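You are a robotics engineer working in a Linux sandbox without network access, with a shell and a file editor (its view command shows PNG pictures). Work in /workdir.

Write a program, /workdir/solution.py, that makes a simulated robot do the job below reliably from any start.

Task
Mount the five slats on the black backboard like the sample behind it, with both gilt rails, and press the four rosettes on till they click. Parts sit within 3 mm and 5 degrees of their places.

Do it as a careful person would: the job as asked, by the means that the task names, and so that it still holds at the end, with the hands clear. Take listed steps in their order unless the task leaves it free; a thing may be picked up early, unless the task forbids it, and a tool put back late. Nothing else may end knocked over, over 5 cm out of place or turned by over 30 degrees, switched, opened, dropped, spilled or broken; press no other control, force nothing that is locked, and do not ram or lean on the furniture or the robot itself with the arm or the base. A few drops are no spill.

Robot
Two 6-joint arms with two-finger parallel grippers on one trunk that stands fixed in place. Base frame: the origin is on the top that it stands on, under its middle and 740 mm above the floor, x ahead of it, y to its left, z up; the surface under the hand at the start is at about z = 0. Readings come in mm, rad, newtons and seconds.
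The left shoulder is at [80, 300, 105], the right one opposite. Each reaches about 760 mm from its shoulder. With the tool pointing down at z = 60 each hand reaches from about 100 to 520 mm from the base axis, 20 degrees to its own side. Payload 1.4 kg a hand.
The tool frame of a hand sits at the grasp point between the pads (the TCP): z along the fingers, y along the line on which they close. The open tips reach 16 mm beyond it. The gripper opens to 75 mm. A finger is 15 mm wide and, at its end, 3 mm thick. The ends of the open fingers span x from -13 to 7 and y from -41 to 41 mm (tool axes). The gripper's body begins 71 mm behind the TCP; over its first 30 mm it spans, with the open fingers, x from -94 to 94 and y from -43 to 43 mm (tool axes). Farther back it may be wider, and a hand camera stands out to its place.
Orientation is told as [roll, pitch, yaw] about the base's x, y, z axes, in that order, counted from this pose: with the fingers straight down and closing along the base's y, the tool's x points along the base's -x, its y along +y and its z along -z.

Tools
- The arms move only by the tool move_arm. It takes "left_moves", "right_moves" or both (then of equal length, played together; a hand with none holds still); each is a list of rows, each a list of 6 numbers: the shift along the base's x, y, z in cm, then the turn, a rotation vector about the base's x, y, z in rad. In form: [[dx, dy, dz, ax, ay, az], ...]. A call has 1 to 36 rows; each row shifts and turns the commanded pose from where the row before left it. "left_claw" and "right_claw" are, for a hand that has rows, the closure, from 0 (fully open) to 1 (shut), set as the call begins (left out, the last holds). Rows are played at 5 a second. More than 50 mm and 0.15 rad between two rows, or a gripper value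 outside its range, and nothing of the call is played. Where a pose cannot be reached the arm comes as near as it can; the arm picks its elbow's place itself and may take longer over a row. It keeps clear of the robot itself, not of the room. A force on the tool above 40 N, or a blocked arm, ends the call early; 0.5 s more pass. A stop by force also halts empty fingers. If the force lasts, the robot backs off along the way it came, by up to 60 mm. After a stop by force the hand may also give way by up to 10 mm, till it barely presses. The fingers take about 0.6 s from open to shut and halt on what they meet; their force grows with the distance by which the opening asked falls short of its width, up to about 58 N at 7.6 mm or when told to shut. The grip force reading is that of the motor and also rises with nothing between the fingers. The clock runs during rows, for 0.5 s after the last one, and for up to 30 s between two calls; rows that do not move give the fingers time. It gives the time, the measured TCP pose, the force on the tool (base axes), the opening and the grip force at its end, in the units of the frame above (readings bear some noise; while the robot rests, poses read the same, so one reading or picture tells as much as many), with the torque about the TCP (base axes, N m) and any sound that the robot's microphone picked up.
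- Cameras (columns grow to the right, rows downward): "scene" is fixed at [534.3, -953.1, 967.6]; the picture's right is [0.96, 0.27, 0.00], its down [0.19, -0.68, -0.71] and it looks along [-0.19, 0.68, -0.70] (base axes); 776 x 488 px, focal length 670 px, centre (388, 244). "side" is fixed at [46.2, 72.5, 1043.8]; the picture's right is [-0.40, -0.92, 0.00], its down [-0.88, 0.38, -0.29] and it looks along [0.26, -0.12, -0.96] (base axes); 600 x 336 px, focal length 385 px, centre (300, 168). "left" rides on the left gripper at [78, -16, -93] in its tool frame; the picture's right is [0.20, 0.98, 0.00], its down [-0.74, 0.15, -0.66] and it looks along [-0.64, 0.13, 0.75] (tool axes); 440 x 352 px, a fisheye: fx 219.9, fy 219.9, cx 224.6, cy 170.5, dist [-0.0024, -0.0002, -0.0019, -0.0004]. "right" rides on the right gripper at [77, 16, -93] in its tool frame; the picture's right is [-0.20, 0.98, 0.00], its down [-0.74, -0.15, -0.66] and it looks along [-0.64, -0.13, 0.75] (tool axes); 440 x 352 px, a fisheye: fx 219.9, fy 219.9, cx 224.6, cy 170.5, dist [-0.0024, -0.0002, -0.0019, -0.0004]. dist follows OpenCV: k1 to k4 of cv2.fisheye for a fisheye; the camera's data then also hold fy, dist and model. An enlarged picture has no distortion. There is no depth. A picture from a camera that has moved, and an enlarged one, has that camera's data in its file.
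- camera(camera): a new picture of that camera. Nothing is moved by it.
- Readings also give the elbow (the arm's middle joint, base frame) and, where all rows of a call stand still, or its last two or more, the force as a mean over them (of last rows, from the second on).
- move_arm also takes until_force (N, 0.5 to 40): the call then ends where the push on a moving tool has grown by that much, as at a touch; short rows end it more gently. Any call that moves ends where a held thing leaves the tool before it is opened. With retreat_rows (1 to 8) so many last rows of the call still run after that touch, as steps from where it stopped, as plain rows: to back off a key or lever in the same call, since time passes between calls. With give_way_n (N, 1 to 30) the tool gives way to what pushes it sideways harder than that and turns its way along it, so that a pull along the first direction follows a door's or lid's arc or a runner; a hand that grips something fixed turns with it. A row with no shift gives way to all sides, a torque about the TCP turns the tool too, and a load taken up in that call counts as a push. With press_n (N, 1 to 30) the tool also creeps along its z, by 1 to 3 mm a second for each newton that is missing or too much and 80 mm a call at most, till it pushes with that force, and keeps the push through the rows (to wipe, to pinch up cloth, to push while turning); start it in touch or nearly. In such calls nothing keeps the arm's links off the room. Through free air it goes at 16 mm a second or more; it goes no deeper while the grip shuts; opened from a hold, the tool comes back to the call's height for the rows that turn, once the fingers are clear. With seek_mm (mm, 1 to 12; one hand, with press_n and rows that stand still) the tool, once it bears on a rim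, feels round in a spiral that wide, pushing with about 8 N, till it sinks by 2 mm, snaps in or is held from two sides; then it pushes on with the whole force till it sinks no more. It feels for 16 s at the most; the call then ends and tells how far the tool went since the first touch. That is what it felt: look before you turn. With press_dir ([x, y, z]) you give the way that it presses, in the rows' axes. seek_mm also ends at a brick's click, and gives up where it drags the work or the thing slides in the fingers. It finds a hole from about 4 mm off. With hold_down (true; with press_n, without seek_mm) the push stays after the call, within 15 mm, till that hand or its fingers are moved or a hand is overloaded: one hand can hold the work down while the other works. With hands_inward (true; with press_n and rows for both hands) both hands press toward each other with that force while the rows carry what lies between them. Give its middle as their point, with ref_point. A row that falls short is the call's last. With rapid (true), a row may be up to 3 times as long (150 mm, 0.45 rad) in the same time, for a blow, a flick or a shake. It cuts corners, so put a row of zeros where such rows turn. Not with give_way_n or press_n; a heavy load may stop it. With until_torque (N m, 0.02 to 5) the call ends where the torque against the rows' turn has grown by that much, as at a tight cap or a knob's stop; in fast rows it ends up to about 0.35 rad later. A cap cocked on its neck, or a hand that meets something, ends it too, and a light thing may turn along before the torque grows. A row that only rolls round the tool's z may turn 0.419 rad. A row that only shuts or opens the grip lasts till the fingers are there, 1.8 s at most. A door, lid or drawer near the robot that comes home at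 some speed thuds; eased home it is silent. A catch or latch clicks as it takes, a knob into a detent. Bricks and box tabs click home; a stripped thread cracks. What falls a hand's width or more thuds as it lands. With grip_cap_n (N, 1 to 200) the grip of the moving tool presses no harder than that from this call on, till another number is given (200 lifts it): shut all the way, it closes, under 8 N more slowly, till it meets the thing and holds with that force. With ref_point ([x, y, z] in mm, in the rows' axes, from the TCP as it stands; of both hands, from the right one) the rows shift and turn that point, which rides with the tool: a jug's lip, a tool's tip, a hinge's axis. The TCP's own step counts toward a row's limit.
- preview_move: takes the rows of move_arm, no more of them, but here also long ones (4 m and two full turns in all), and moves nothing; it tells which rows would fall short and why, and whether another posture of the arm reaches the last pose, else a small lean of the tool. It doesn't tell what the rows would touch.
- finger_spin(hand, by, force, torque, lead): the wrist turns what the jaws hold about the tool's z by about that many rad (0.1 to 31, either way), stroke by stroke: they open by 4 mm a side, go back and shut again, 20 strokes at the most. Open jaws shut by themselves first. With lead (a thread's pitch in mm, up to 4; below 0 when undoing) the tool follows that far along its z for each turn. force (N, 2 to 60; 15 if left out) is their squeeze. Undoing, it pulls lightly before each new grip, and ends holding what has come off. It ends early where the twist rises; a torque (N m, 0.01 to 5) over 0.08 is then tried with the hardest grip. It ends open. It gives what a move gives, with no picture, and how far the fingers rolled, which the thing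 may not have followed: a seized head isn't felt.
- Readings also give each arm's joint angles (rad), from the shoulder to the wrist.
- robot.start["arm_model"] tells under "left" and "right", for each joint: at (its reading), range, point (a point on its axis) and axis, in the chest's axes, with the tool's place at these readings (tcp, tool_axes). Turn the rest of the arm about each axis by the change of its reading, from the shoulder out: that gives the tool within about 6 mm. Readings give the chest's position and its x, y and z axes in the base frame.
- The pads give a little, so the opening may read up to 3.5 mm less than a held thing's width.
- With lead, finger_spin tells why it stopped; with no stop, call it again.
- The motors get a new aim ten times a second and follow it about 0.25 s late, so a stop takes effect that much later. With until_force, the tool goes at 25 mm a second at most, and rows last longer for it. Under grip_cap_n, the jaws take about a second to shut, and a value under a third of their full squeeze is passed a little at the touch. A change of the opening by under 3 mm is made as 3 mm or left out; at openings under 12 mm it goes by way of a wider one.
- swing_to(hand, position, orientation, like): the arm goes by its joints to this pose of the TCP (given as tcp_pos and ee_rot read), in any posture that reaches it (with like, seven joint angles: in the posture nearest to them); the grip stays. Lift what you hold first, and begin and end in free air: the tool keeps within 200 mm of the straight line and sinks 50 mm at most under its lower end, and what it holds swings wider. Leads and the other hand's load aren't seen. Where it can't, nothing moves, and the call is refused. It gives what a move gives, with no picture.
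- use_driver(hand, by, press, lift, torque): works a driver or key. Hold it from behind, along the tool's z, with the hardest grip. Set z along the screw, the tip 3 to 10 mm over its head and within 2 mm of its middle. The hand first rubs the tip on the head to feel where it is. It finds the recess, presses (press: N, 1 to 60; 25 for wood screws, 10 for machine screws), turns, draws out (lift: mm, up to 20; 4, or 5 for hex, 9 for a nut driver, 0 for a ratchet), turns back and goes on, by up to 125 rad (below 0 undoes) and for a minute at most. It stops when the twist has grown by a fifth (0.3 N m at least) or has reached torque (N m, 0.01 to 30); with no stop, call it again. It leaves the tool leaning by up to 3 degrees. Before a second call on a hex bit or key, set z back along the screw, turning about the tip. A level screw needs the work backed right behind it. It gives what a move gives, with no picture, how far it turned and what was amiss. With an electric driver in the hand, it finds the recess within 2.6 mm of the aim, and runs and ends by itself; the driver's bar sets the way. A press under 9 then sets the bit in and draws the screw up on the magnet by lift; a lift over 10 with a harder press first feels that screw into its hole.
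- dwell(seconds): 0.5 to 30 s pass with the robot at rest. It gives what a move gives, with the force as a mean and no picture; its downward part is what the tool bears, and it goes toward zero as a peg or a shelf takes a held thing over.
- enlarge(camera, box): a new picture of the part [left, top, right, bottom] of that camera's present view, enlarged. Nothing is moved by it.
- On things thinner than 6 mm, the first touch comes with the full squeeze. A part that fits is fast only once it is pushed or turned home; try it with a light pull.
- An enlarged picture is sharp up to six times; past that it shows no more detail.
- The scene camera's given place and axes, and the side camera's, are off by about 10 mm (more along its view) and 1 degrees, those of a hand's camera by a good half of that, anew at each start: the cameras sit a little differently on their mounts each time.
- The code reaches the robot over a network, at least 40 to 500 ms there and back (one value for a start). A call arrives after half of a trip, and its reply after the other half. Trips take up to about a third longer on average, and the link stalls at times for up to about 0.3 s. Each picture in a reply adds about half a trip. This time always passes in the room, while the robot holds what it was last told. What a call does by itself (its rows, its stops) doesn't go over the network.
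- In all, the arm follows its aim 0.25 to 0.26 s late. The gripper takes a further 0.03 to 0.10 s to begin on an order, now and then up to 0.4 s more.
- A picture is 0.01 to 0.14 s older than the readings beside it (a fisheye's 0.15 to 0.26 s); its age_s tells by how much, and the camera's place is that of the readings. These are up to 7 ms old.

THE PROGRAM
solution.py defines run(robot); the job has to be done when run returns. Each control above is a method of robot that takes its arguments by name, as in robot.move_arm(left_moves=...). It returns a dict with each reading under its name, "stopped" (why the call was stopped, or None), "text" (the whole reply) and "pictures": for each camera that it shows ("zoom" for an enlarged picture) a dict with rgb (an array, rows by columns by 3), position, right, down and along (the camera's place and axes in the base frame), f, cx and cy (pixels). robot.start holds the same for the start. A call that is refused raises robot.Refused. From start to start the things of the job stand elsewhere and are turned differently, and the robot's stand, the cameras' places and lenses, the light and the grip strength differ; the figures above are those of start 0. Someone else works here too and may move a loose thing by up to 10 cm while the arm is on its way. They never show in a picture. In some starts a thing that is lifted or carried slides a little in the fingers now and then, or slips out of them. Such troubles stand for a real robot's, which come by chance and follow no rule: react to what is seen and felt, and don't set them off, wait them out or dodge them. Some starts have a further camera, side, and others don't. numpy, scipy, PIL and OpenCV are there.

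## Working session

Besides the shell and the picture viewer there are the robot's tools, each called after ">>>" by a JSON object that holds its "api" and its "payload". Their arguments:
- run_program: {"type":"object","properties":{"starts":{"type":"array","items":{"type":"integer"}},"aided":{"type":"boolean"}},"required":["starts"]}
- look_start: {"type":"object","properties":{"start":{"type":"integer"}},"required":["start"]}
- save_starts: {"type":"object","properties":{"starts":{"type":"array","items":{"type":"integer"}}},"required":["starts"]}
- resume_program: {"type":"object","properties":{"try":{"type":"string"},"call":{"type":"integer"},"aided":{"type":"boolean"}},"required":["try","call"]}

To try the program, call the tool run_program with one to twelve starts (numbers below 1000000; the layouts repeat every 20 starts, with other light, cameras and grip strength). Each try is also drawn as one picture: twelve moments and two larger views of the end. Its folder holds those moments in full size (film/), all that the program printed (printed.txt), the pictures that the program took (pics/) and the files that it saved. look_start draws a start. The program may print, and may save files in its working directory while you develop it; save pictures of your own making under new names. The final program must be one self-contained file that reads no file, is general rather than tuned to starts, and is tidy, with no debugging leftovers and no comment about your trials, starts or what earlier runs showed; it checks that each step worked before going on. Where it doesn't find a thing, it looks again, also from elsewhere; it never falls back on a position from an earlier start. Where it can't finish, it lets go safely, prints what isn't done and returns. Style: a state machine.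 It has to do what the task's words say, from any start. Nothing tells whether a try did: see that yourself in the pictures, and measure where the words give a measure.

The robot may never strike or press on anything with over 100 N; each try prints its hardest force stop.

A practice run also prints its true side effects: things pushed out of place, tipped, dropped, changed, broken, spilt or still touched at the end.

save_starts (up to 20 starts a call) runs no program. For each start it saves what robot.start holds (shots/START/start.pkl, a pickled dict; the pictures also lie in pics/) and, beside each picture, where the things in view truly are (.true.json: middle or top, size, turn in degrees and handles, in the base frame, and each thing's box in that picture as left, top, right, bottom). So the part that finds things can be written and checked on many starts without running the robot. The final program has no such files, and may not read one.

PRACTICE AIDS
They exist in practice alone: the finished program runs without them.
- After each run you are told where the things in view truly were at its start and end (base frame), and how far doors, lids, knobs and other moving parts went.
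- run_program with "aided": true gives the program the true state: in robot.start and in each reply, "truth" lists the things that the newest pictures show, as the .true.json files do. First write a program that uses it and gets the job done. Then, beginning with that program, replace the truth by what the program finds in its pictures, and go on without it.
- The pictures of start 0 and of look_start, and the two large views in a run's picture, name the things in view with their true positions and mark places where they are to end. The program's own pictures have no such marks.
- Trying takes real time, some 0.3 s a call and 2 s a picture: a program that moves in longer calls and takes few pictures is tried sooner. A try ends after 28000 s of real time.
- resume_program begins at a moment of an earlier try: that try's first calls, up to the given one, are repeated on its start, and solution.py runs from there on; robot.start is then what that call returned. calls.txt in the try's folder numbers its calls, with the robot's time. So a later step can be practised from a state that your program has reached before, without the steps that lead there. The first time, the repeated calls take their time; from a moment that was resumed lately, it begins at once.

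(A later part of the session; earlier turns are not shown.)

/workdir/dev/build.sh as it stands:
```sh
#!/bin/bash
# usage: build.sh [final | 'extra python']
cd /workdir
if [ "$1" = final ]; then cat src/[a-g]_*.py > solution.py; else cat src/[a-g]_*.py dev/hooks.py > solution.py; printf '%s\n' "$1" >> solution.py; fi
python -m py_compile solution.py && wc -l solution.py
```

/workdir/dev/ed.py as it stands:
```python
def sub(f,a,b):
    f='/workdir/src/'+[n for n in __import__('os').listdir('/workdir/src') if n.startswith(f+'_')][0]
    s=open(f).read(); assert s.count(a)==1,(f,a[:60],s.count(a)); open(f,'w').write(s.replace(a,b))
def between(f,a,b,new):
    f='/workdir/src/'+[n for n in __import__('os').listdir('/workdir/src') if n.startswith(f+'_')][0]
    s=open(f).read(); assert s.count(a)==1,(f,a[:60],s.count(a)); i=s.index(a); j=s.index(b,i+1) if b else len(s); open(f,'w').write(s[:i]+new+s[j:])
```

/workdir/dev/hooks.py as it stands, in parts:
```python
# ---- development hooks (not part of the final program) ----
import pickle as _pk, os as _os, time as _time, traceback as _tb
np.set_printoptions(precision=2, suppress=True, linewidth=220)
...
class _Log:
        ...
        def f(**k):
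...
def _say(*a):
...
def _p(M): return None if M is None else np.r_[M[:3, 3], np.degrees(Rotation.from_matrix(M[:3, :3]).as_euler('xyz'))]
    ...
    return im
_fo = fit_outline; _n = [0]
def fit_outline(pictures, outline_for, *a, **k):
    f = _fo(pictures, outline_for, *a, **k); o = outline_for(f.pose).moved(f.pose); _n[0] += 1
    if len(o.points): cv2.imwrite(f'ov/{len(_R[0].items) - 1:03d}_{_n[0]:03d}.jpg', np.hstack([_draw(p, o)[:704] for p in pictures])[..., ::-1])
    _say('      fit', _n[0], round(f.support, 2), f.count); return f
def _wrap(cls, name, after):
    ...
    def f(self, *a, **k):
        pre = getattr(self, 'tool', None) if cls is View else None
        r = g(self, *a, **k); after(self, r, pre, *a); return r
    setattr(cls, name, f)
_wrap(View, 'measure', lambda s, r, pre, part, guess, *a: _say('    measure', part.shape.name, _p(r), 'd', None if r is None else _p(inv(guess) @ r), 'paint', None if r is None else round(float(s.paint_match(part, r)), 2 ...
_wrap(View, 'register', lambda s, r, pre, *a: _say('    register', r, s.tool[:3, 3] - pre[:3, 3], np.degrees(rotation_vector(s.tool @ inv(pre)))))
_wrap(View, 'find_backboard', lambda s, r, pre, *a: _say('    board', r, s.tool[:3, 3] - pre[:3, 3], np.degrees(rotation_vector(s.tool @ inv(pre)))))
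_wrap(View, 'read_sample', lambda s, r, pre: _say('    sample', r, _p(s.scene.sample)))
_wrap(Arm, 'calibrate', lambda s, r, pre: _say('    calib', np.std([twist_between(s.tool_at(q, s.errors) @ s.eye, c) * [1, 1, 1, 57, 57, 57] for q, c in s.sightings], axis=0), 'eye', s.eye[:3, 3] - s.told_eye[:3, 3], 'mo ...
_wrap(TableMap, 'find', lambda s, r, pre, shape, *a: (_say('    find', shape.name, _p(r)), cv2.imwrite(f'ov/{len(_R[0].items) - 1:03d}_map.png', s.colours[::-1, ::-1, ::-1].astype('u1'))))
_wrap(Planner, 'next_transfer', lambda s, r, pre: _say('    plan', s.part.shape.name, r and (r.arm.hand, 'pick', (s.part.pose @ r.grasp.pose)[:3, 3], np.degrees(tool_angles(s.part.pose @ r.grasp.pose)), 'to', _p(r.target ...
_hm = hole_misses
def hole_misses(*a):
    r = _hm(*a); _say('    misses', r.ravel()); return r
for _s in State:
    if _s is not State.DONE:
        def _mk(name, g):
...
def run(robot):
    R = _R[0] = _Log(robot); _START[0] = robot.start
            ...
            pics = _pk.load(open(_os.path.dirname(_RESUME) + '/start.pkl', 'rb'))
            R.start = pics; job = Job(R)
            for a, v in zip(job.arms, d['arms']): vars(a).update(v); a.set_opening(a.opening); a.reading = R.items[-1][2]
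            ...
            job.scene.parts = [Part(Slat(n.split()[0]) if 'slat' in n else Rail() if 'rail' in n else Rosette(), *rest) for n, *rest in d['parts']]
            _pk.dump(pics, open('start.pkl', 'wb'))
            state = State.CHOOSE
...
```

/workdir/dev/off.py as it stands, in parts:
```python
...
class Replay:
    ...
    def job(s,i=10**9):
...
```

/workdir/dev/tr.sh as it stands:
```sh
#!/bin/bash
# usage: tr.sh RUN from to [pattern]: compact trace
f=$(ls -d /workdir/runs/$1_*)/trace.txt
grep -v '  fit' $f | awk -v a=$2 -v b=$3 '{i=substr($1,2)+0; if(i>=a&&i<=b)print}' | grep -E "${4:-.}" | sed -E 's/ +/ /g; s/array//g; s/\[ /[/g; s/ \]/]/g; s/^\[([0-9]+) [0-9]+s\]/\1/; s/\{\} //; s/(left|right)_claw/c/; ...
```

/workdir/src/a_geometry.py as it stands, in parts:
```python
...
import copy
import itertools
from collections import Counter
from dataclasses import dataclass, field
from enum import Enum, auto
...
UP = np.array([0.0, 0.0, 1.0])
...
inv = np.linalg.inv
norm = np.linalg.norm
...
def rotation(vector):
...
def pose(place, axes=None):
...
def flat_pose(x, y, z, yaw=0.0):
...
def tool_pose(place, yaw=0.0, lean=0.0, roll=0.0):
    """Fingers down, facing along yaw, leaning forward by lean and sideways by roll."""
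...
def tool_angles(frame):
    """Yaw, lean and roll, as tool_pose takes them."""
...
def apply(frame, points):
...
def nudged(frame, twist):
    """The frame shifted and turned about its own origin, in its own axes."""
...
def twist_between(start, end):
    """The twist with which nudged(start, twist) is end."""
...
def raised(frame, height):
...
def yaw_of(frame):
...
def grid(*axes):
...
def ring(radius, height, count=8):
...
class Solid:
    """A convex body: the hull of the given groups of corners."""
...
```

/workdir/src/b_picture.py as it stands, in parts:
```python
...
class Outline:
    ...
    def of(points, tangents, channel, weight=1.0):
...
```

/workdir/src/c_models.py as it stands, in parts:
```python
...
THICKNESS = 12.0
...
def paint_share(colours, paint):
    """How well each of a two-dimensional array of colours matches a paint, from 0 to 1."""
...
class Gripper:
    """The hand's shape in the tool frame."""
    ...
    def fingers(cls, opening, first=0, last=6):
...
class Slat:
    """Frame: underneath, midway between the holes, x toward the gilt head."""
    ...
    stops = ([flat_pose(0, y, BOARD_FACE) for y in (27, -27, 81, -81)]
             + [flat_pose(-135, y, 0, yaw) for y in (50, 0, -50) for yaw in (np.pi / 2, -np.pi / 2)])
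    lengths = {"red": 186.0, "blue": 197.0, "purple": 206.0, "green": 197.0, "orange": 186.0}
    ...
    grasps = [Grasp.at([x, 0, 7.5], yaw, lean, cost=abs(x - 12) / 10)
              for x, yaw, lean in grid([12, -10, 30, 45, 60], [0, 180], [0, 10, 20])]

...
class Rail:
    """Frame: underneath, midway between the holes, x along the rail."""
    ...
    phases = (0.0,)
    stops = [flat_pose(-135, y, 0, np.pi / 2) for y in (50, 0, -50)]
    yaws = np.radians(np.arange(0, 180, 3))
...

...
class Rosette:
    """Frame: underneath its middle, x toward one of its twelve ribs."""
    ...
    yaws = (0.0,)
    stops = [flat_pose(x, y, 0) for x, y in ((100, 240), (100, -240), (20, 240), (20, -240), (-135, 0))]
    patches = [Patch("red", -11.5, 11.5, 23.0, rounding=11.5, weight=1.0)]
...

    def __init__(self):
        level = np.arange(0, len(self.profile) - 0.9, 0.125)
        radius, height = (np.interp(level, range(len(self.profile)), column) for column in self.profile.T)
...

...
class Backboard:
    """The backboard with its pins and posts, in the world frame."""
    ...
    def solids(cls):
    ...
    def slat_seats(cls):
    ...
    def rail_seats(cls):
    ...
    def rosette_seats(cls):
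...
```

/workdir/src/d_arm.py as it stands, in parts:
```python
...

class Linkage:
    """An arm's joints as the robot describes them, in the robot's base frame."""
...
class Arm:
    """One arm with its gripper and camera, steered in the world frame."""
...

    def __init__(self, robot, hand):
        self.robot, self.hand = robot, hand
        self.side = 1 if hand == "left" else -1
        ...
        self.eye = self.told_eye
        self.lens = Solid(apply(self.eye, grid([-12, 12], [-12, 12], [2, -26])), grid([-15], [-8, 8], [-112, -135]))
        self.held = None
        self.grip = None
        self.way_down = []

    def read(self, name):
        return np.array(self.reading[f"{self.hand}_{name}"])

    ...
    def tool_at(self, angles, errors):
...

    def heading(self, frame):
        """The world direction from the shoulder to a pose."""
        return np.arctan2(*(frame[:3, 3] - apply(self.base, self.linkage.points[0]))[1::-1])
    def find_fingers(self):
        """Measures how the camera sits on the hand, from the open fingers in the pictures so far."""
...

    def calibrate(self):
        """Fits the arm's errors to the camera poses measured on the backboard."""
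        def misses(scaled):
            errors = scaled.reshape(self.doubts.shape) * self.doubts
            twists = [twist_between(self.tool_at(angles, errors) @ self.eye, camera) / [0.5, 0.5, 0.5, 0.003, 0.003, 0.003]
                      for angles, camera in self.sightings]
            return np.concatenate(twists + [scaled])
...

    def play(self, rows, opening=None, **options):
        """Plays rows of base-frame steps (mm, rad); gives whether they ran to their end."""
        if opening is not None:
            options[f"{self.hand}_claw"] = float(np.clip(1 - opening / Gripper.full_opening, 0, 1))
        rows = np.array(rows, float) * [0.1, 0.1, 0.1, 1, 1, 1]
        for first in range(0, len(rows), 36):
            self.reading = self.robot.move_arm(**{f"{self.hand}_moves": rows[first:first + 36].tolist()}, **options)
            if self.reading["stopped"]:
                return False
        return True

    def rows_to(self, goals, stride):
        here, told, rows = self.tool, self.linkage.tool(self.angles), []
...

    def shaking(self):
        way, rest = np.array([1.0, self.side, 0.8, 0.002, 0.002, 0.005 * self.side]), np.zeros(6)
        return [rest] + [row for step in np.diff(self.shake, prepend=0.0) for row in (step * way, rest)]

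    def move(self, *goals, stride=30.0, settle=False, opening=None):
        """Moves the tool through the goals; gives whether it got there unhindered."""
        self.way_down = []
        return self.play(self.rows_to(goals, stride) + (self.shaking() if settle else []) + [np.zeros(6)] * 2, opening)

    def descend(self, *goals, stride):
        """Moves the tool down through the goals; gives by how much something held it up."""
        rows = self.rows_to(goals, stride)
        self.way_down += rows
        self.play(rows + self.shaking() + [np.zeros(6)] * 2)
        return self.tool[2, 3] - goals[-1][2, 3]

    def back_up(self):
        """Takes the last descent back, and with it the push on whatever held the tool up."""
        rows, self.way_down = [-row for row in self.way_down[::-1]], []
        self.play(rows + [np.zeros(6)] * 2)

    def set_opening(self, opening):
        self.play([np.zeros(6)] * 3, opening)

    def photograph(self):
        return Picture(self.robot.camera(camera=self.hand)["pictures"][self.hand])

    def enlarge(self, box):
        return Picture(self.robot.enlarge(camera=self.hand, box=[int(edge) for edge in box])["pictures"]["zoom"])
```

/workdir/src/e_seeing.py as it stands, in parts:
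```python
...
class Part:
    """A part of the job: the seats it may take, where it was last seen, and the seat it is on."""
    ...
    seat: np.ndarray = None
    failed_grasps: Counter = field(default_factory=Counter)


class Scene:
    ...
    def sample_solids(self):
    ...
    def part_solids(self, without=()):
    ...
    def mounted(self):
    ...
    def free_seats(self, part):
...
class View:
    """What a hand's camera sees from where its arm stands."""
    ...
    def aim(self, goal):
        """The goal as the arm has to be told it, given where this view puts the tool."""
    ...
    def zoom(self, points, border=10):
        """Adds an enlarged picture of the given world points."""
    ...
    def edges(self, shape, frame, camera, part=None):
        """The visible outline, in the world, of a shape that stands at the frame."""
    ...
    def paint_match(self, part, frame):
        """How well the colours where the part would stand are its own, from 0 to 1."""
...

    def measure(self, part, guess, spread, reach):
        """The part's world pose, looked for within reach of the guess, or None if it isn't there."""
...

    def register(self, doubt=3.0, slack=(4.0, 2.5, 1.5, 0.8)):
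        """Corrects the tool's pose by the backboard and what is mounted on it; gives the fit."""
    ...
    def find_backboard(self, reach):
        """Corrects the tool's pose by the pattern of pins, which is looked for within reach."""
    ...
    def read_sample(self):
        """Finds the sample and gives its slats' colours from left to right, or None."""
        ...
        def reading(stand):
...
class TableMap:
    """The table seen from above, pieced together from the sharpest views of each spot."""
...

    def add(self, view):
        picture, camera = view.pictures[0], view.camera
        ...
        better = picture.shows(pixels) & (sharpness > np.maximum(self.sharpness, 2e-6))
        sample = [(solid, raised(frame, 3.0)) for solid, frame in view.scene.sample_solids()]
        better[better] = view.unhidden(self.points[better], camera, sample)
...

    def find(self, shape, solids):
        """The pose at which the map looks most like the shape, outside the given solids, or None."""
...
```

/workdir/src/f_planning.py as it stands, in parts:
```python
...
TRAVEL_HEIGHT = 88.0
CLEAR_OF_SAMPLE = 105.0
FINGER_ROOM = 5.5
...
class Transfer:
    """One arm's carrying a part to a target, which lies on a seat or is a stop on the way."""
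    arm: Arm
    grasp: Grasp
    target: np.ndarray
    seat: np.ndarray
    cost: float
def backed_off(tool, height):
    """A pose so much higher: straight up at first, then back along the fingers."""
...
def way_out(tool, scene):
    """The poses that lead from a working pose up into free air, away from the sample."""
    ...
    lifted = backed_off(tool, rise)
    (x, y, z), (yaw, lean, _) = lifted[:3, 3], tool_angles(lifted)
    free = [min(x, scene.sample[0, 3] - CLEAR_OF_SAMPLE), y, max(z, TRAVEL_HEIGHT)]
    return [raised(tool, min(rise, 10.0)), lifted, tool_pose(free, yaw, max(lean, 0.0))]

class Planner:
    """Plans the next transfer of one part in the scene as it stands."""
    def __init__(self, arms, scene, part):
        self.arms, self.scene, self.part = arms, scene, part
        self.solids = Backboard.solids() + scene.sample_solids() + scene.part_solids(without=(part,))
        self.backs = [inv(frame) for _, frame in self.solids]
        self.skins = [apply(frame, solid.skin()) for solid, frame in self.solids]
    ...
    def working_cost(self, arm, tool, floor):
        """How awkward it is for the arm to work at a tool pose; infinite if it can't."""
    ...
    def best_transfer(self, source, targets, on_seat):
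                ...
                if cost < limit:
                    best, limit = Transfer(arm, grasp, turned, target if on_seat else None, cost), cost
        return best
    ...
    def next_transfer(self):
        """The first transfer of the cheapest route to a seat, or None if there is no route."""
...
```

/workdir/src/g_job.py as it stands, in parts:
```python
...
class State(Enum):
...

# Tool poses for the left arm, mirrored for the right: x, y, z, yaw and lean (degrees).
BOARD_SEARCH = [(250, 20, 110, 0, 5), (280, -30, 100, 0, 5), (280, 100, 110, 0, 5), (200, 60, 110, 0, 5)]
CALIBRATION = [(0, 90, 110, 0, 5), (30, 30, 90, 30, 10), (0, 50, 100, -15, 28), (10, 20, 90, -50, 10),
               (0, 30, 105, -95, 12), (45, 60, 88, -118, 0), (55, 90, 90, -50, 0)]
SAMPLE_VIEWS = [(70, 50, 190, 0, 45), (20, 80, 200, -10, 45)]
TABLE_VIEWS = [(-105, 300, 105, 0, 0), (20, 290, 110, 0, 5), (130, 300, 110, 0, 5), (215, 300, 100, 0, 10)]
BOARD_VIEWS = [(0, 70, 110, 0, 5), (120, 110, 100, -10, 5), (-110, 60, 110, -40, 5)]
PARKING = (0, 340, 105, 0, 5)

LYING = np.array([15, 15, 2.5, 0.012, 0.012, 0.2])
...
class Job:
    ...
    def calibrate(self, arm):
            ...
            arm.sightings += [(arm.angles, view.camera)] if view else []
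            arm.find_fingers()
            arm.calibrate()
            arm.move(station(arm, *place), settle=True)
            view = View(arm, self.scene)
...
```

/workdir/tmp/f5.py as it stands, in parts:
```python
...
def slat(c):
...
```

```bash
cd /workdir; grep -E "^PV|^\{" runs/013_start17/trace.txt | cut -c1-900; W=330 dev/tr.sh 013 20 400 | grep -v "^PV"
```

```text
{'stopped': None, 'text': 'every row is in reach', 'every row is in reach': '', 'pictures': {}}
{'stopped': None, 'text': "left hand would fall short: row 2 (row 2: the arm would meet the robot's body; short by 67.0 mm and 0.0 rad; no clear posture reaches the last pose from here; it does with the tool turned by [0.367, 0.367, 0.0] rad about the base axes)", 'left hand would fall short': "row 2 (row 2: the arm would meet the robot's body; short by 67.0 mm and 0.0 rad; no clear posture reaches the last pose from here; it does with the tool turned by [0.367, 0.367, 0.0] rad about the base axes)", 'pictures': {}}
PV 300 18 0 0 left hand would fall short: row 9, 10, 11, 12, 13, 14, 15, 16, 17, 18, 19, 20, 21, 22, 23, 24, 25, 26, 27, 28, 29, 30 (row 9: the arm would meet the robot's bod
PV 300 18 0 20 left hand would fall short: row 6, 7, 8, 9, 10, 11, 12, 13, 14, 15, 16, 17, 18, 19, 20, 21, 22, 23, 24, 25, 26, 27, 28, 29, 30 (row 6: the arm would meet the ro
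PV 300 18 0 -15 left hand would fall short: row 12, 13, 14, 15, 16, 17, 18, 19, 20, 21, 22, 23, 24, 25, 26, 27, 28, 29, 30 (row 12: the arm would meet the robot's body; short b
PV 300 48 0 0 left hand would fall short: row 10, 11, 12, 13, 14, 15, 16, 17, 18, 19, 20, 21, 22, 23, 24, 25, 26, 27, 28, 29, 30 (row 10: the arm would meet the robot's body;
PV 300 88 0 0 left hand would fall short: row 14, 15, 16, 17, 18, 19, 20, 21, 22, 23, 24, 25, 26, 27, 28, 29, 30 (row 14: the arm would meet the robot's body; short by 7.0 mm
PV 300 88 0 20 left hand would fall short: row 8, 9, 10, 11, 12, 13, 14, 15, 16, 17, 18, 19, 20, 21, 22, 23, 24, 25, 26, 27, 28, 29, 30 (row 8: the arm would meet the robot's 
PV 340 18 0 0 left hand would fall short: row 10, 11, 12, 13, 14, 15, 16, 17, 18, 19, 20, 21, 22, 23, 24, 25, 26, 27, 28, 29, 30 (row 10: the arm would meet the robot's body;
PV 260 18 0 0 left hand would fall short: row 13, 14, 15, 16, 17, 18, 19, 20, 21, 22, 23, 24, 25, 26, 27, 28, 29, 30 (row 13: the arm would meet the robot's body; short by 4.
PV 220 18 0 0 left hand would fall short: row 19, 20, 21, 22, 23, 24, 25, 26, 27, 28, 29, 30 (row 19: the arm would meet the robot's body; short by 7.0 mm and 0.0 rad; no cle
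PV 380 18 0 0 left hand would fall short: row 12, 13, 14, 15, 16, 17, 18, 19, 20, 21, 22, 23, 24, 25, 26, 27, 28, 29, 30 (row 12: the arm would meet the robot's body; short b
PV 100 18 -90 0 left hand would fall short: row 22, 23, 24, 25, 26, 27, 28, 29, 30 (row 22: the arm would meet the robot's body; short by 6.0 mm and 0.0 rad; no clear posture r
PV 0 18 -90 0 left hand would fall short: row 21, 22, 23, 24, 25, 26, 27, 28, 29, 30 (row 21: the arm would meet the robot's body; short by 8.0 mm and 0.0 rad; no clear postu
PV -50 18 -90 0 left hand would fall short: row 24, 25, 26, 27, 28, 29, 30 (row 24: the arm would meet the robot's body; short by 13.0 mm and 0.0 rad; no clear posture reaches 
PV 0 18 0 0 left hand would fall short: row 21, 22, 23, 24, 25, 26, 27, 28, 29, 30 (row 21: the arm would meet the robot's body; short by 7.0 mm and 0.0 rad; no clear postu
PV 100 18 0 0 left hand would fall short: row 28, 29, 30 (row 28: the arm would meet the robot's body; short by 4.0 mm and 0.0 rad; no clear posture reaches the last pose fro
PV 50 18 -90 20 left hand would fall short: row 22, 23, 24, 25, 26, 27, 28, 29, 30 (row 22: the arm would meet the robot's body; short by 9.0 mm and 0.0 rad; no clear posture r
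22 CHOOSE 
22 plan rosette ('left', 'pick', ([234. , 266. , 18.5]), ([90., -0., 0.]), 'to', ([-47.5, 148. , 44. , 0. , 0. , -90.]), ([-0., -0., 0.]), True, 1.0)
22 APPROACH rosette
23 mv l 5 [249.1, 274.3, 102.5] w 74.8 F [-0.0, 0.8, 0.9] 
24 mv l 24 {'c': 0.5} [480.3, 201.7, 47.3] w 34.8 F [-3.3, 0.3, -0.7] 
26 measure rosette [236.5 266.2 -2.8 0.0 -0.0 20.0] d [2.5 -0.7 -2.8 0.0 -0.0 20.0] paint 0.9
26 misses [2.5 -0.7 -2.8]
26 GRASP rosette
27 mv l 24 [486.0, 203.2, 16.1] w 34.8 F [-0.7, 0.1, -0.0] 
29 measure rosette [236.5 265.3 -2.4 -0.1 0.1 -9.2] d [-0.0 -0.9 0.4 -0.1 0.1 -9.2] paint 0.9
30 mv l 20 [483.5, 200.9, 16.3] w 34.8 F [1.4, 0.3, 0.2] 
32 measure rosette [236.6 264.3 -1.6 -0.2 -0.1 18.9] d [0.0 -1.0 0.8 -0.1 -0.3 18.9] paint 0.9
33 mv l 3 {'c': 1.0} [483.4, 201.1, 16.5] w 22.5 F [-1.7, -0.0, 0.0] 
33 CARRY rosette
34 mv l 8 [378.7, 202.6, 84.0] w 22.5 F [2.4, -0.0, 0.5] 
35 mv l 36 [198.1, 89.3, 80.8] w 22.5 F None 
36 mv l 2 [198.2, 89.4, 80.8] w 22.5 F [-0.2, 0.3, -0.3] 
36 ALIGN rosette
38 measure rosette [-50.7 147.8 62.3 -0.5 0.3 -100.6] d [-0.4 0.1 0.1 -0.4 0.0 -10.7] paint 0.9
38 register True [-0.4 -0.8 0.6] [0.1 -0.1 0.1]
38 misses [-3.7 -0.9 5.9]
39 mv l 20 [202.6, 89.5, 74.8] w 22.5 F [-0.7, 0.4, -0.4] 
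41 measure rosette [-45.7 147.6 56.5 -0.2 -0.1 -100.7] d [-0.0 -0.0 0.0 -0.1 0.1 -10.6] paint 0.9
41 register True [-0.3 -0.4 0.1] [0.0 -0.1 0.0]
41 misses [1.4 -0.7 -0.2]
42 mv l 20 [200.9, 91.0, 73.9] w 22.5 F [-0.6, 1.0, -0.6] 
44 measure rosette [-47.3 148.6 55.9 -0.3 0. -100.7] d [-0.0 -0.0 0.0 -0.1 0.0 -10.6] paint 0.9
44 register True [-0.3 0.1 0.0] [0.0 -0.0 0.1]
44 misses [-0.1 0.9 -1.]
45 mv l 20 [201.9, 89.7, 75.9] w 22.5 F [0.6, -0.3, -0.0] 
47 measure rosette [-46.3 147.7 57.4 0.1 -2.9 -73.5] d [0.2 0.1 -0.1 0.0 -2.8 16.5] paint 0.9
47 register True [-0.5 -0.5 0.4] [0.1 -0.0 0.0]
47 misses [0.6 -0.7 0.9]
48 mv l 20 [200.2, 90.5, 74.6] w 22.5 F [-0.1, 0.5, -0.6] 
50 measure rosette [-47.8 148.6 56.6 -0.2 1.0 -101.7] d [-0.1 0.0 0.0 -0.1 1.2 -11.7] paint 0.9
50 register True [-0.3 0.1 -0.3] [0.1 0.0 0.1]
50 misses [-0.7 0.8 -0.6]
51 mv l 20 [201.4, 88.8, 75.8] w 22.5 F [0.0, 0.0, 0.2] 
53 measure rosette [-47.0 147. 57.4 -0.1 0.1 -102.1] d [0.0 -0.1 0.1 -0.2 0.1 -11.8] paint 0.9
53 register True [-1.1 -0.2 0.7] [0.1 0.0 0.0]
53 misses [-0.7 -1.1 1.1]
54 mv l 20 [202.4, 89.4, 74.3] w 22.5 F [0.8, -0.6, 0.1] 
54 LOWER rosette
55 mv l 25 [201.6, 90.4, 62.9] w 22.5 F [0.6, -0.0, 2.9] 
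57 measure rosette [-46.0 147.9 44.7 0.0 -2.5 -73.3] d [0.0 0.2 -0.2 0.2 -1.3 16.5] paint 0.9
57 register True [-1.3 0.5 0.4] [0.1 0.2 0.1]
57 misses [0.0 0.5 1.2]
57 PRESS rosette
58 mv l 10 {'press_n': 25, 'press_dir': [0, 0, -1]} [201.5, 89.8, 60.7] w 22.2 F [2.4, -0.0, 19.4] heard: snap
58 RELEASE rosette
59 mv l 3 {'c': 0.5} [201.8, 90.1, 59.3] w 31.0 F [2.0, 2.0, 21.6] 
60 mv l 6 [200.4, 91.0, 61.1] w 31.2 F [-2.2, 2.7, -0.3] 
61 register True [-0.3 0.4 1.1] [0.1 0.1 0.1]
62 measure rosette [-47.1 148.6 44.9 -0.0 0.2 -71.9] d [-0.6 0.3 0.9 -0.0 0.2 18.0] paint 0.9
62 misses [0.3 0.6 0.9]
```

```bash
cd /workdir; cp -r src tmp/src_v1; python - <<'E'
exec(open('dev/ed.py').read())
sub('a','from dataclasses import dataclass, field','from dataclasses import dataclass, field, replace')
# models
sub('c','''grid([12, -10, 30, 45, 60], [0, 180], [0, 10, 20])]''','''grid([12, -10, 30, 45, 60, 80], [0, 180], [0, 10, 20, -10])]''')
sub('c','''[flat_pose(-135, y, 0, yaw) for y in (50, 0, -50) for yaw in (np.pi / 2, -np.pi / 2)]''','''[flat_pose(-128, y, 0, yaw) for y in (40, -40) for yaw in (np.pi / 2, -np.pi / 2)]''')
sub('c','''stops = [flat_pose(-135, y, 0, np.pi / 2) for y in (50, 0, -50)]''','''stops = [flat_pose(x, y, 0, np.pi / 2) for x, y in ((190, 120), (190, -120), (-120, 0))]''')
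sub('c','''((100, 240), (100, -240), (20, 240), (20, -240), (-135, 0))]''','''((110, 235), (110, -235), (170, 260), (170, -260), (195, 0))]''')
# arm
sub('d','''        self.lens = Solid(apply(self.eye, grid([-12, 12], [-12, 12], [2, -26])), grid([-15], [-8, 8], [-112, -135]))
''','''        self.lens = Solid(apply(self.eye, grid([-11, 11], [-11, 11], [1, -21])), grid([-15], [-8, 8], [-112, -135]))
''')
sub('d','''        self.way_down = []

    def read''','''        self.way_down = []
        self.clicked = False

    def read''')
sub('d','''    def heading(self, frame):
        """The world direction''','''    def robot_solids(self):
        """The foot of this arm and the trunk, which the hands have to keep clear of."""
        foot = pose(self.linkage.points[0] * [1, 1, 0])
        base = nudged(self.base, self.errors[2])
        return [(self.foot, base @ foot), (self.trunk, base)]

    def heading(self, frame):
        """The world direction''')
sub('d','''
    def __init__(self, robot, hand):''','''    foot = Solid(ring(63, 0, 12), ring(60, 165, 12))
    trunk = Solid(grid([-80, 20], [-50, 50], [0, 500]))

    def __init__(self, robot, hand):''')
between('d','''    def play(self''','''    def rows_to''','''    def play(self, rows, opening=None, **options):
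        """Plays rows of base-frame steps (mm, rad), till their end or till a call is stopped."""
        if opening is not None:
            options[f"{self.hand}_claw"] = float(np.clip(1 - opening / Gripper.full_opening, 0, 1))
        rows = np.array(rows, float) * [0.1, 0.1, 0.1, 1, 1, 1]
        for first in range(0, len(rows), 36):
            self.reading = self.robot.move_arm(**{f"{self.hand}_moves": rows[first:first + 36].tolist()}, **options)
            self.clicked |= re.search(r"heard.*(snap|click)", self.reading["text"]) is not None
            if self.reading["stopped"]:
                break

''')
sub('a','import itertools\n','import itertools\nimport re\n')
between('d','''    def shaking(self''','''    def photograph''','''    def shaking(self):
        way = np.array([1.0, self.side, 0.8, 0.002, 0.002, 0.005 * self.side])
        return [STILL] + [row for step in np.diff(self.shake, prepend=0.0) for row in (step * way, STILL)]

    def move(self, *goals, stride=30.0, settle=False, opening=None):
        """Moves the tool through the goals; gives whether it got near the last one."""
        self.way_down = []
        self.play(self.rows_to(goals, stride) + (self.shaking() if settle else []) + [STILL] * 2, opening)
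        return not self.reading["stopped"] and norm((self.tool - goals[-1])[:3, 3]) < 20.0

    def descend(self, *goals, stride):
        """Moves the tool down through the goals; gives by how much something held it up."""
        rows = self.rows_to(goals, stride)
        self.way_down += rows
        self.play(rows + self.shaking() + [STILL] * 2)
        return self.tool[2, 3] - goals[-1][2, 3]

    def back_up(self):
        """Takes the last descent back, and with it the push on whatever held the tool up."""
        rows, self.way_down = [-row for row in self.way_down[::-1]], []
        self.play(rows + [STILL] * 2)

    def press_home(self):
        """Presses down, harder and harder, till a click is heard."""
        self.clicked = False
        for force in (18, 30):
            if not self.clicked:
                self.play([STILL] * 10, press_n=force, press_dir=[0, 0, -1])
        if not self.clicked:
            self.play([np.r_[-1.5 * UP, 0, 0, 0]] * 12 + [STILL] * 2)

    def ease_off(self):
        """Takes back a downward push, which outlasts the call that made it."""
        for _ in range(6):
            push = self.read("ft_force")[2]
            if push < 5.0:
                break
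            self.play([np.r_[push / 5 * UP, 0, 0, 0]] * 3 + [STILL] * 2)

    def set_opening(self, opening):
        self.play([STILL] * 3, opening)

''')
sub('d','''class Linkage:''','''STILL = np.zeros(6)


class Linkage:''')
# seeing
sub('e','''    failed_grasps: Counter = field(default_factory=Counter)
''','''    tries: int = 0
    failed_grasps: Counter = field(default_factory=Counter)
    false_places: list = field(default_factory=list)
''')
between('e','''    def measure(self''','''    def register''','''    def measure(self, part, guess, *searches):
        """The part's world pose, or None if it isn't there. The searches are tried in turn till one
        is clear; each gives the doubt in the guess, and how far from it edges are looked for."""
        fits = []
        for spread, reach in searches:
            slack = [step for step in (14.0, 10.0, 7.0, 4.5, 3.0, 2.0, 1.2, 0.7) if step <= reach]
            for start in (guess @ flat_pose(0, 0, 0, turn) for turn in part.shape.phases):
                fit = self.fit(lambda camera: self.edges(part.shape, start, camera, part), start, spread, slack)
                if fit.support > 0.45 and fit.count > 25 and self.paint_match(part, fit.pose) > 0.3:
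                    fits.append(fit)
            if any(fit.support > 0.7 for fit in fits):
                break
        return max(fits, key=lambda fit: fit.support).pose if fits else None

''')
between('e','''    def __init__(self):
        xs, ys''','''    def add(self''','''    def __init__(self, scene):
        xs, ys = np.arange(-270, 430, self.step), np.arange(-570, 571, self.step)
        self.scene = scene
        self.points = grid(xs, ys, [THICKNESS]).reshape(len(xs), len(ys), 3)
        self.points[self.covered(Backboard.slab, np.eye(4), 0.0), 2] += Backboard.face
        for part in scene.mounted():
            self.points[self.covered(part.shape.solid, part.pose, 7.0), 2] = part.pose[2, 3] + 2 * THICKNESS
        self.colours = np.zeros(self.points.shape, np.float32)
        self.sharpness = np.zeros(self.points.shape[:2])

    def covered(self, solid, frame, margin):
        """The spots that a flat body covers."""
        spots = apply(inv(frame), self.points.reshape(-1, 3)) * [1, 1, 0] + 4 * UP
        return solid.distance(spots).reshape(self.points.shape[:2]) < margin

''')
between('e','''    def find(self, shape''',None,'''    def find(self, part):
        """Where the map looks most like the part, away from the other parts, and how alike (1 at best)."""
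        shape, trust = part.shape, np.ones(self.sharpness.shape)
        for other in self.scene.parts:
            if other is not part and other.pose is not None and other.shape.paints & shape.paints:
                trust[self.covered(other.shape.solid, other.pose, 3.0)] = 0.0
        for place in part.false_places:
            trust[self.covered(shape.solid, place, 3.0)] *= 0.7
        shares = [paint_share(self.colours, patch.paint) * trust for patch in shape.patches]
        reach = int((np.abs(shape.solid.corners).max() + 14) / self.step)
        offsets = grid(*[np.arange(-reach, reach + 1) * self.step] * 2, [0]).reshape(2 * reach + 1, -1, 3)
        found, best = None, 0.25
        for yaw in shape.yaws:
            score = 0.0
            for patch, share in zip(shape.patches, shares):
                distance = patch.distance(offsets @ rotation(yaw * UP))
                inside, around = distance < -1.5, (distance > 4) & (distance < 12)
                stencil = patch.weight * (inside / inside.sum() - 1.3 * around / around.sum())
                score = score + cv2.filter2D(share, -1, stencil.astype(np.float32), borderType=cv2.BORDER_CONSTANT)
            spot = np.unravel_index(score.argmax(), score.shape)
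            if score[spot] > best:
                found, best = flat_pose(*self.points[spot] - THICKNESS * UP, yaw), score[spot]
        return found, best
''')
sub('e','''            if other is not part and other.pose is not None and other.shape.paints & shape.paints:''','''            if other is not part and other.pose is not None:''')
sub('e','''in view.scene.sample_solids()]''','''in self.scene.sample_solids()]''')
# planning
sub('f','''    (x, y, z), (yaw, lean, _) = lifted[:3, 3], tool_angles(lifted)
    free = [min(x, scene.sample[0, 3] - CLEAR_OF_SAMPLE), y, max(z, TRAVEL_HEIGHT)]
    return [raised(tool, min(rise, 10.0)), lifted, tool_pose(free, yaw, max(lean, 0.0))]''','''    x, y, z = lifted[:3, 3]
    free = [min(x, scene.sample[0, 3] - CLEAR_OF_SAMPLE), y, max(z, TRAVEL_HEIGHT)]
    return [raised(tool, min(rise, 10.0)), lifted, pose(free, tool[:3, :3])]''')
sub('f','''        self.solids = Backboard.solids() + scene.sample_solids() + scene.part_solids(without=(part,))
''','''        self.solids = (Backboard.solids() + scene.sample_solids() + scene.part_solids(without=(part,))
                       + [solid for arm in arms for solid in arm.robot_solids()])
''')
sub('f','''    grasp: Grasp
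    target''','''    grasp: Grasp
    source: np.ndarray
    target''')
sub('f','Transfer(arm, grasp, turned,','Transfer(arm, grasp, source, turned,')

between('g','''LYING = ''',None,'''# Searches for a part: the doubt along and about its axes, and how far its edges are looked for.
LYING = (np.array([15, 15, 2.5, 0.012, 0.012, 0.2]), 10.0)
TUMBLED = (np.array([15, 15, 10, 0.2, 0.1, 0.2]), 14.0)
JUST_SEEN = (np.array([4, 4, 2.5, 0.012, 0.012, 0.05]), 4.5)
IN_FINGERS = (np.array([4, 2, 2.5, 0.04, 0.06, 0.05]), 4.5)
SLID = (np.array([12, 6, 8, 0.12, 0.2, 0.15]), 14.0)

HOVER = 4.5
HELD_UP = 4.5
MOST_TRIES = 14
MOST_LOWERINGS = 4


def station(arm, x, y, z, yaw, lean):
    return tool_pose([x, arm.side * y, z], arm.side * np.radians(yaw), np.radians(lean))


def hole_misses(shape, frame, target):
    """How far the holes lie from their places at the most: sideways, and too high."""
    misses = apply(frame, shape.holes) - apply(target, shape.holes)
    return norm(misses[:, :2], axis=1).max(), misses[:, 2].max()


def without_spin(shape, frame, like):
    """A round part's pose without the turn that only tells where its ribs stand."""
    return frame @ flat_pose(0, 0, 0, yaw_of(inv(frame) @ like)) if shape.pressed else frame


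class Job:
    def __init__(self, robot):
        self.robot = robot
        self.arms = [Arm(robot, "left"), Arm(robot, "right")]
        self.parked = set(self.arms)
        self.scene = Scene()
        self.unchecked = []
        self.part = None
        self.transfer = None
        self.landing = None
        self.lowerings = 0

    @property
    def arm(self):
        return self.transfer.arm

    def run(self):
        state = State.SURVEY
        while state is not State.DONE:
            try:
                state = getattr(self, state.name.lower())()
            except self.robot.Refused as refusal:
                print(f"The robot refused a call: {refusal}")
                state = State.DONE if state is State.FINISH else State.FINISH

    # Moving and looking

    def travel(self, arm, goal, **options):
        """Takes the tool through free air to the goal, with the other arm out of the way."""
        for other in self.arms:
            if other is not arm:
                self.park(other)
        self.parked.discard(arm)
        return self.rise(arm) and arm.move(*way_out(goal, self.scene)[::-1], goal, **options)

    def rise(self, arm):
        """Takes the tool up into free air; gives whether it got there."""
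        for _ in range(3):
            if arm.tool[2, 3] > TRAVEL_HEIGHT - 8 and arm.tool[0, 3] < self.scene.sample[0, 3] - CLEAR_OF_SAMPLE + 8:
                return True
            arm.move(*way_out(arm.tool, self.scene))
        return arm.tool[2, 3] > TRAVEL_HEIGHT - 20

    def park(self, arm):
        if arm not in self.parked and self.rise(arm) and arm.move(station(arm, *PARKING)):
            self.parked.add(arm)

    def view_from(self, arm, place):
        self.travel(arm, station(arm, *place), opening=Gripper.full_opening)
        return View(arm, self.scene)

    def close_look(self, view, guess, *searches):
        """Measures the current part in a view, with enlarged pictures where they help."""
        for points in self.part.shape.details:
            view.zoom(apply(guess, points))
        return view.measure(self.part, guess, *searches)

    def note_place(self, part, found):
        """Notes where a part was measured, and whether that is home on a seat."""
        shape, seats = part.shape, self.scene.free_seats(part) if part.clicked or not part.shape.pressed else []
        part.pose, part.seat = without_spin(shape, found, part.pose), None
        for seat, turn in itertools.product(seats, shape.turns):
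            aside, above = hole_misses(shape, found, seat @ flat_pose(0, 0, 0, turn))
            if aside < 2.8 and abs(above) < 4.0:
                part.pose, part.seat = flat_pose(*found[:2, 3], seat[2, 3], yaw_of(found)), seat

    # Getting to know the arms and the scene

    def calibrate(self, arm):
        """Finds the backboard with the arm's camera and calibrates the arm on it."""
        for place in BOARD_SEARCH:
            arm.move(station(arm, *place), settle=True, opening=Gripper.full_opening)
            view = View(arm, self.scene)
            if view.find_backboard(reach=500.0):
                break
        else:
            arm.move(station(arm, *BESIDE_BOARD))
            return False
        drift = view.tool @ inv(arm.tool)
        turn = flat_pose(0, 0, 0, yaw_of(drift))
        arm.base = pose((view.tool[:3, 3] - apply(turn, arm.tool[:3, 3])) * [1, 1, 0]) @ turn
        arm.find_fingers()
        arm.calibrate(view.camera)
        for place in CALIBRATION:
            arm.move(station(arm, *place), settle=True)
            view = View(arm, self.scene)
            arm.pictures.append(view.pictures[0])
            if view.find_backboard(reach=30.0):
                camera = view.camera
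                arm.find_fingers()
                arm.calibrate(camera)
        self.parked.discard(arm)
        return len(arm.sightings) >= 4

    def survey(self):
        table, order = TableMap(self.scene), None
        for arm in self.arms:
            arm.set_opening(Gripper.full_opening)
        for arm in self.arms:
            if not self.calibrate(arm):
                print(f"The {arm.hand} hand's camera could not find the backboard.")
                return State.FINISH
            for place in SAMPLE_VIEWS:
                order = order or self.view_from(arm, place).read_sample()
            for place in TABLE_VIEWS[::-1]:
                table.add(self.view_from(arm, place))
            self.park(arm)
        if order is None:
            print("The sample could not be read.")
            return State.FINISH
        slats = [Part(Slat(colour), [seat]) for colour, seat in zip(order, Backboard.slat_seats())]
        # The outer slats come first: they may have to change hands on the bare board.
        self.scene.parts = (sorted(slats, key=lambda slat: -abs(slat.seats[0][1, 3]))
                            + [Part(Rail(), Backboard.rail_seats()) for _ in range(2)]
                            + [Part(Rosette(), Backboard.rosette_seats()) for _ in range(4)])
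        for part in self.scene.parts:
            part.pose, _ = table.find(part)
        return State.CHOOSE

    # Fetching a part

    def choose(self):
        """Picks the next part, layer by layer, and plans its transfer."""
        waiting = [part for part in self.scene.parts if part.seat is None]
        layer = [part for part in waiting if type(part.shape) is type(waiting[0].shape)]
        if self.unchecked and not any(type(part.shape) is type(self.unchecked[0].shape) for part in layer):
            return State.INSPECT
        hopeful = [part for part in layer if part.tries < MOST_TRIES]
        if not hopeful:
            return State.FINISH
        # A part that gives trouble waits till its fellows are out of the way.
        self.part = min(hopeful, key=lambda part: part.tries // 5)
        self.part.tries += 1
        self.transfer = self.part.pose is not None and Planner(self.arms, self.scene, self.part).next_transfer()
        return State.APPROACH if self.transfer else State.SEARCH

    def search(self):
        """Looks for the part anew, first near where it was last known to be."""
        part, table = self.part, TableMap(self.scene)
        near = np.zeros(3) if part.pose is None else part.pose[:3, 3]
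        part.pose = None
        places = [(arm, place) for arm in self.arms for place in TABLE_VIEWS + BOARD_VIEWS]
        for arm, place in sorted(places, key=lambda each: norm(station(each[0], *each[1])[:3, 3] + [40, 0, 0] - near)):
            table.add(self.view_from(arm, place))
            found, likeness = table.find(part)
            if likeness > 0.7:
                break
        part.pose = found
        return State.CHOOSE

    def approach(self):
        """Measures the part from just above it, and checks that the planned grasp still fits."""
        part, arm, grasp = self.part, self.arm, self.transfer.grasp
        if not self.travel(arm, backed_off(part.pose @ grasp.pose, 30.0), opening=part.shape.width + 2 * FINGER_ROOM):
            part.failed_grasps[grasp] += 1
            return State.CHOOSE
        view = View(arm, self.scene)
        if Backboard.slab.distance(part.pose[None, :3, 3])[0] < 30.0:
            view.register()
        found = self.close_look(view, part.pose, LYING, TUMBLED)
        if found is None:
            part.false_places.append(part.pose)
            return State.SEARCH
        self.note_place(part, found)
        moved, _ = hole_misses(part.shape, part.pose, self.transfer.source)
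        cost = Planner(self.arms, self.scene, part).working_cost(arm, part.pose @ grasp.pose, part.pose[2, 3])
        return State.GRASP if part.seat is None and moved < 15.0 and cost < self.transfer.cost + 5.0 else State.CHOOSE

    def grasp(self):
        part, arm, grasp = self.part, self.arm, self.transfer.grasp.pose
        goals = [raised(part.pose @ grasp, 10.0), part.pose @ grasp]
        for _ in range(3):
            if arm.descend(*goals, stride=8.0) > HELD_UP:
                return self.grasp_failed()
            found = self.close_look(View(arm, self.scene), part.pose, JUST_SEEN, LYING)
            if found is None:
                return self.grasp_failed()
            part.pose = without_spin(part.shape, found, part.pose)
            goals = [part.pose @ grasp]
            if (np.abs(goals[0] - arm.tool)[:3, 3] < [1.8, 1.8, 2.5]).all():
                break
        arm.grip = inv(arm.tool) @ part.pose
        arm.grip[1, 3] = 0.0
        arm.set_opening(0.0)
        if not self.holds_part():
            arm.set_opening(part.shape.width + 2 * FINGER_ROOM)
            return self.grasp_failed()
        arm.held, part.clicked, self.lowerings = part, False, 0
        self.transfer.source = part.pose
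        return State.CARRY

    def grasp_failed(self):
        self.arm.back_up()
        self.part.failed_grasps[self.transfer.grasp] += 1
        return State.CHOOSE

    def holds_part(self):
        return -5.0 < self.arm.opening - self.part.shape.width < 3.0

    # Mounting it

    def look_at_held_part(self):
        """A view from the carrying hand, and whether the part could be measured in the fingers."""
        arm, view = self.arm, View(self.arm, self.scene)
        guess = view.tool @ arm.grip
        found = self.close_look(view, guess, IN_FINGERS, SLID)
        if found is not None:
            arm.grip = inv(view.tool) @ without_spin(self.part.shape, found, guess)
        view.register()
        return view, found is not None

    def part_lost(self):
        arm = self.arm
        self.part.pose, arm.held = arm.tool @ arm.grip, None
        return State.SEARCH

    def take_back(self):
        """Gives the transfer up: the part is laid down where it was taken from."""
        self.part.failed_grasps[self.transfer.grasp] += 1
        self.transfer = replace(self.transfer, target=self.transfer.source, seat=None)
        return State.CARRY

    def carry(self):
        arm, transfer = self.arm, self.transfer
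        tool = transfer.target @ inv(arm.grip)
        above = backed_off(tool, 30.0) if transfer.seat is None else raised(tool, TRAVEL_HEIGHT - tool[2, 3])
        arrived = any(self.holds_part() and self.travel(arm, above, settle=True) for _ in range(2))
        if not self.holds_part():
            return self.part_lost()
        return State.ALIGN if arrived or transfer.target is transfer.source else self.take_back()

    def align(self):
        """Steers the part, as it sits in the fingers, to just above its target."""
        arm, shape, transfer = self.arm, self.part.shape, self.transfer
        hover = raised(transfer.target, HOVER + (shape.plunge if transfer.seat is not None else 6.0))
        for tolerance in (0.8, 0.8, 1.0, 1.3, 1.6, 2.0):
            view, seen = self.look_at_held_part()
            if not seen and transfer.seat is not None:
                return self.take_back()
            self.landing = view.aim(transfer.target @ inv(arm.grip))
            aside, above = hole_misses(shape, view.tool @ arm.grip, hover)
            if aside < tolerance * (1 if transfer.seat is not None else 3) and abs(above) < 3.0:
                break
            arm.move(view.aim(hover @ inv(arm.grip)), stride=15.0, settle=True)
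            if not self.holds_part():
                return self.part_lost()
        return State.LOWER

    def lower(self):
        """Lowers the part, and checks that it has gone onto its pins."""
        arm, shape = self.arm, self.part.shape
        arm.descend(raised(self.landing, -1.0), stride=3.0)
        if not self.holds_part():
            arm.back_up()
            return self.part_lost()
        if self.transfer.seat is None:
            return State.RELEASE
        view, seen = self.look_at_held_part()
        aside, above = hole_misses(shape, view.tool @ arm.grip, self.transfer.target)
        if aside < 3.5 and above < shape.plunge - 3.5:
            return State.PRESS if shape.pressed else State.RELEASE
        arm.back_up()
        self.lowerings += 1
        return State.ALIGN if self.lowerings < MOST_LOWERINGS else self.take_back()

    def press(self):
        self.arm.press_home()
        self.part.clicked = self.arm.clicked
        return State.RELEASE

    def let_go(self):
        arm = self.arm
        arm.ease_off()
        arm.set_opening(self.part.shape.width + 8.0)
        arm.held = None
        way = [raised(arm.tool, 10.0), backed_off(arm.tool, 28.0)]
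        arm.move(*way, stride=10.0)

    def release(self):
        """Lets the part go, and checks from above how it has come to rest."""
        part = self.part
        self.let_go()
        part.pose = self.transfer.target
        view = View(self.arm, self.scene)
        view.register()
        found = self.close_look(view, part.pose, JUST_SEEN, LYING, TUMBLED)
        if found is None:
            return State.SEARCH
        self.note_place(part, found)
        if part.seat is not None:
            self.unchecked.append(part)
        return State.CHOOSE

    # Ending

    def inspect(self):
        """Checks a finished layer once more; a part that has left its seat is fetched anew."""
        for arm, place in itertools.product(self.arms, BOARD_VIEWS[:2]):
            if self.unchecked:
                view = self.view_from(arm, place)
                view.register()
                self.unchecked = [part for part in self.unchecked if not self.still_home(view, part)]
        for part in self.unchecked:
            part.seat = None
        self.unchecked = []
        return State.CHOOSE

    def still_home(self, view, part):
        found = view.measure(part, part.pose, JUST_SEEN)
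        return found is not None and np.abs(hole_misses(part.shape, found, part.pose)).max() < 3.0

    def finish(self):
        if self.transfer and self.arm.held:
            self.travel(self.arm, backed_off(self.transfer.source @ inv(self.arm.grip), 30.0))
            self.arm.descend(self.transfer.source @ inv(self.arm.grip), stride=5.0)
            self.let_go()
        for arm in self.arms:
            self.park(arm)
        if not self.scene.parts:
            print("Not done: nothing is mounted.")
        for part in self.scene.parts:
            if part.seat is None:
                print(f"Not done: a {part.shape.name} is not mounted.")
        return State.DONE


def run(robot):
    Job(robot).run()
''')
sub('g','''PARKING = (0, 340, 105, 0, 5)
''','''PARKING = (0, 340, 105, 0, 5)
''')
sub('g','''# Tool poses for the left arm, mirrored for the right: x, y, z, yaw and lean (degrees).
BOARD_SEARCH = [(250, 20, 110, 0, 5), (280, -30, 100, 0, 5), (280, 100, 110, 0, 5), (200, 60, 110, 0, 5)]
''','''# Tool poses for the left arm, mirrored for the right: x, y, z, yaw and lean (degrees).
# The first two are in the robot's base frame, since the world frame is not yet known then.
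BOARD_SEARCH = [(250, 20, 110, 0, 5), (280, -30, 100, 0, 5), (280, 100, 110, 0, 5), (200, 60, 110, 0, 5)]
BESIDE_BOARD = (300, 300, 110, 0, 5)
''')
sub('e','''    tries: int = 0
''','''    clicked: bool = False
    tries: int = 0
''')
sub('d','''    def calibrate(self):
        """Fits the arm's errors to the camera poses measured on the backboard."""
''','''    def calibrate(self, camera):
        """Fits the arm's errors to the camera poses measured on the backboard, with this one added."""
        self.sightings.append((self.angles, camera))

''')
sub('d','''[twist_between(self.tool_at(angles, errors) @ self.eye, camera) / [0.5, 0.5, 0.5, 0.003, 0.003, 0.003]
                      for angles, camera in self.sightings]''','''[twist_between(self.tool_at(angles, errors) @ self.eye, seen) / np.repeat([0.5, 0.003], 3)
                      for angles, seen in self.sightings]''')
sub('g','''        arm.find_fingers()
        arm.calibrate(view.camera)
        for place''','''        arm.calibrate(view.camera)
        for place''')
sub('g','''                camera = view.camera
                arm.find_fingers()
                arm.calibrate(camera)
''','''                arm.calibrate(view.camera)
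''')
sub('d','''        self.sightings.append((self.angles, camera))

''','''        self.sightings.append((self.angles, camera))
        self.find_fingers()

''')
s=open('dev/hooks.py').read()
s=s.replace("_wrap(Arm, 'calibrate', lambda s, r, pre:","_wrap(Arm, 'calibrate', lambda s, r, pre, *a:")
s=s.replace("lambda s, r, pre, shape, *a: (_say('    find', shape.name, _p(r)),","lambda s, r, pre, part: (_say('    find', part.shape.name, _p(r[0]), f'likeness={100*r[1]:.0f}'),")
s=s.replace("r = _hm(*a); _say('    misses', r.ravel()); return r","r = _hm(*a)\n    if _sys._getframe(1).f_code.co_name in ('align', 'lower', 'still_home'): _say('    misses', (apply(a[1], a[0].holes) - apply(a[2], a[0].holes)).ravel())\n    return r")
s=s.replace("import pickle as _pk,","import sys as _sys, pickle as _pk,")
s=s.replace("R.start = pics; job = Job(R)","R.start = pics; job = Job(R); job.parked = set()")
s=s.replace("_wrap(Planner,","_wrap(Job, 'note_place', lambda s, r, pre, part, f: _say('    note', part.shape.name, 'SEATED' if part.seat is not None else 'loose'))\n_wrap(Planner,")
s=s.replace("_say('      fit', _n[0], round(f.support, 2), f.count)","_sup.append(int(100 * f.support)); _say('      fit', _n[0], round(f.support, 2), f.count)").replace("_n = [0]","_n = [0]; _sup = []")
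s=s.replace("""'d', None if r is None else _p(inv(guess) @ r), 'paint', None if r is None else round(float(s.paint_match(part, r)), 2)))""","""'d', None if r is None else _p(inv(guess) @ r), 'paint', None if r is None else int(100 * s.paint_match(part, r)), 'sup', _sup[len(_sup) - s._k:]))""")
s=s.replace("        r = g(self, *a, **k); after(self, r, pre, *a); return r","        n = len(_sup); r = g(self, *a, **k); self._k = len(_sup) - n; after(self, r, pre, *a); return r")
s=s.replace("_say('    register', r,","_say('    register', r, _sup[-1],")
s=s.replace("            _pk.dump(pics,","            for p in job.scene.parts: p.clicked = p.shape.pressed and p.seat is not None\n            _pk.dump(pics,")
open('dev/hooks.py','w').write(s)
E
dev/build.sh "_RESUME='/workdir/runs/010_start17/job_213_choose.pkl'"; (python tmp/plan.py 1 2 3 11 13 > tmp/p1.txt 2>&1 &  python tmp/plan.py 15 16 17 8 7 > tmp/p2.txt 2>&1; wait); cat tmp/p1.txt tmp/p2.txt
```

```text
1684 solution.py
1 [279, 37] -90 oran l2; gree l2; red  r5; purp r3; blue l3; gilt l0; gilt r2; rose~ l11[308,193 y-86 l44]; rose l0; rose l0; rose~ r4; rose r0; rose r2 38s
2 [279, 37] -90 purp r4; blue l8; oran l3; red  r3; gree l3; gilt l2; gilt r0; rose~ l35[348,193 y-67 l44]; rose l0; rose l1; rose~ r4; rose r0; rose r2 36s
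3 [329, -12] -90 oran l2; red  r2; purp r5; gree~ l0; gree r3; blue l4; gilt l2; gilt r2; rose l6; rose l2; rose r2; rose r0 27s
11 [329, -12] -90 blue l2; red  r2; oran l3; gree~ l0; gree r3; purp r3; gilt l0; gilt r2; rose l2; rose l2; rose r2; rose~ r3; rose r0 27s
13 [329, 88] -90 red ~ r1; red  l2; oran l8; purp l6; blue l4; gree l3; gilt l3; gilt r1; rose~ l14[336,206 y-52 l44]; rose l0; rose l0; rose r8[296,-228 y6 l20]; rose r2 39s
15 [329, 88] -90 purp~ r0; purp l2; blue l2; red ~ r1; red  l3; oran l3; gree~ l0; gree r6; gilt l0; gilt r2; rose l2; rose l2; rose~ r7; rose~ l3; rose l0; rose~ r3; rose l2 86s
16 [279, 37] -90 red ~ r0; red  l2; purp r2; blue l3; oran l7; gree l3; gilt l0; gilt r0; rose l5; rose~ l4; rose l0; rose r1; rose r0 23s
17 [279.0, -62.0] -90.0 oran l2; gree~ l5; gree r2; red  r3; blue r12[-75,204 y2 l10]; purp r3; gilt l0; gilt r1; rose~ r18[232,141 y3 l37]; rose r0; rose l0; rose r9[286,-203 y-66 l-0]; rose r3 44s
8 [329.0, -62.0] -90.0 gree l2; oran~ l1; oran r2; red  r3; purp r3; blue l5; gilt l1; gilt r2; rose~ l18[294,194 y-74 l44]; rose l0; rose l2; rose r0; rose r2 24s
7 [329, 88] -90 purp l4; gree l2; red ~ r1; red  l3; blue l3; oran l3; gilt l5; gilt r1; rose l2; rose~ l26[362,201 y-52 l44]; rose l0; rose~ r3; rose r0; rose~ r3; rose l2 54s
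```

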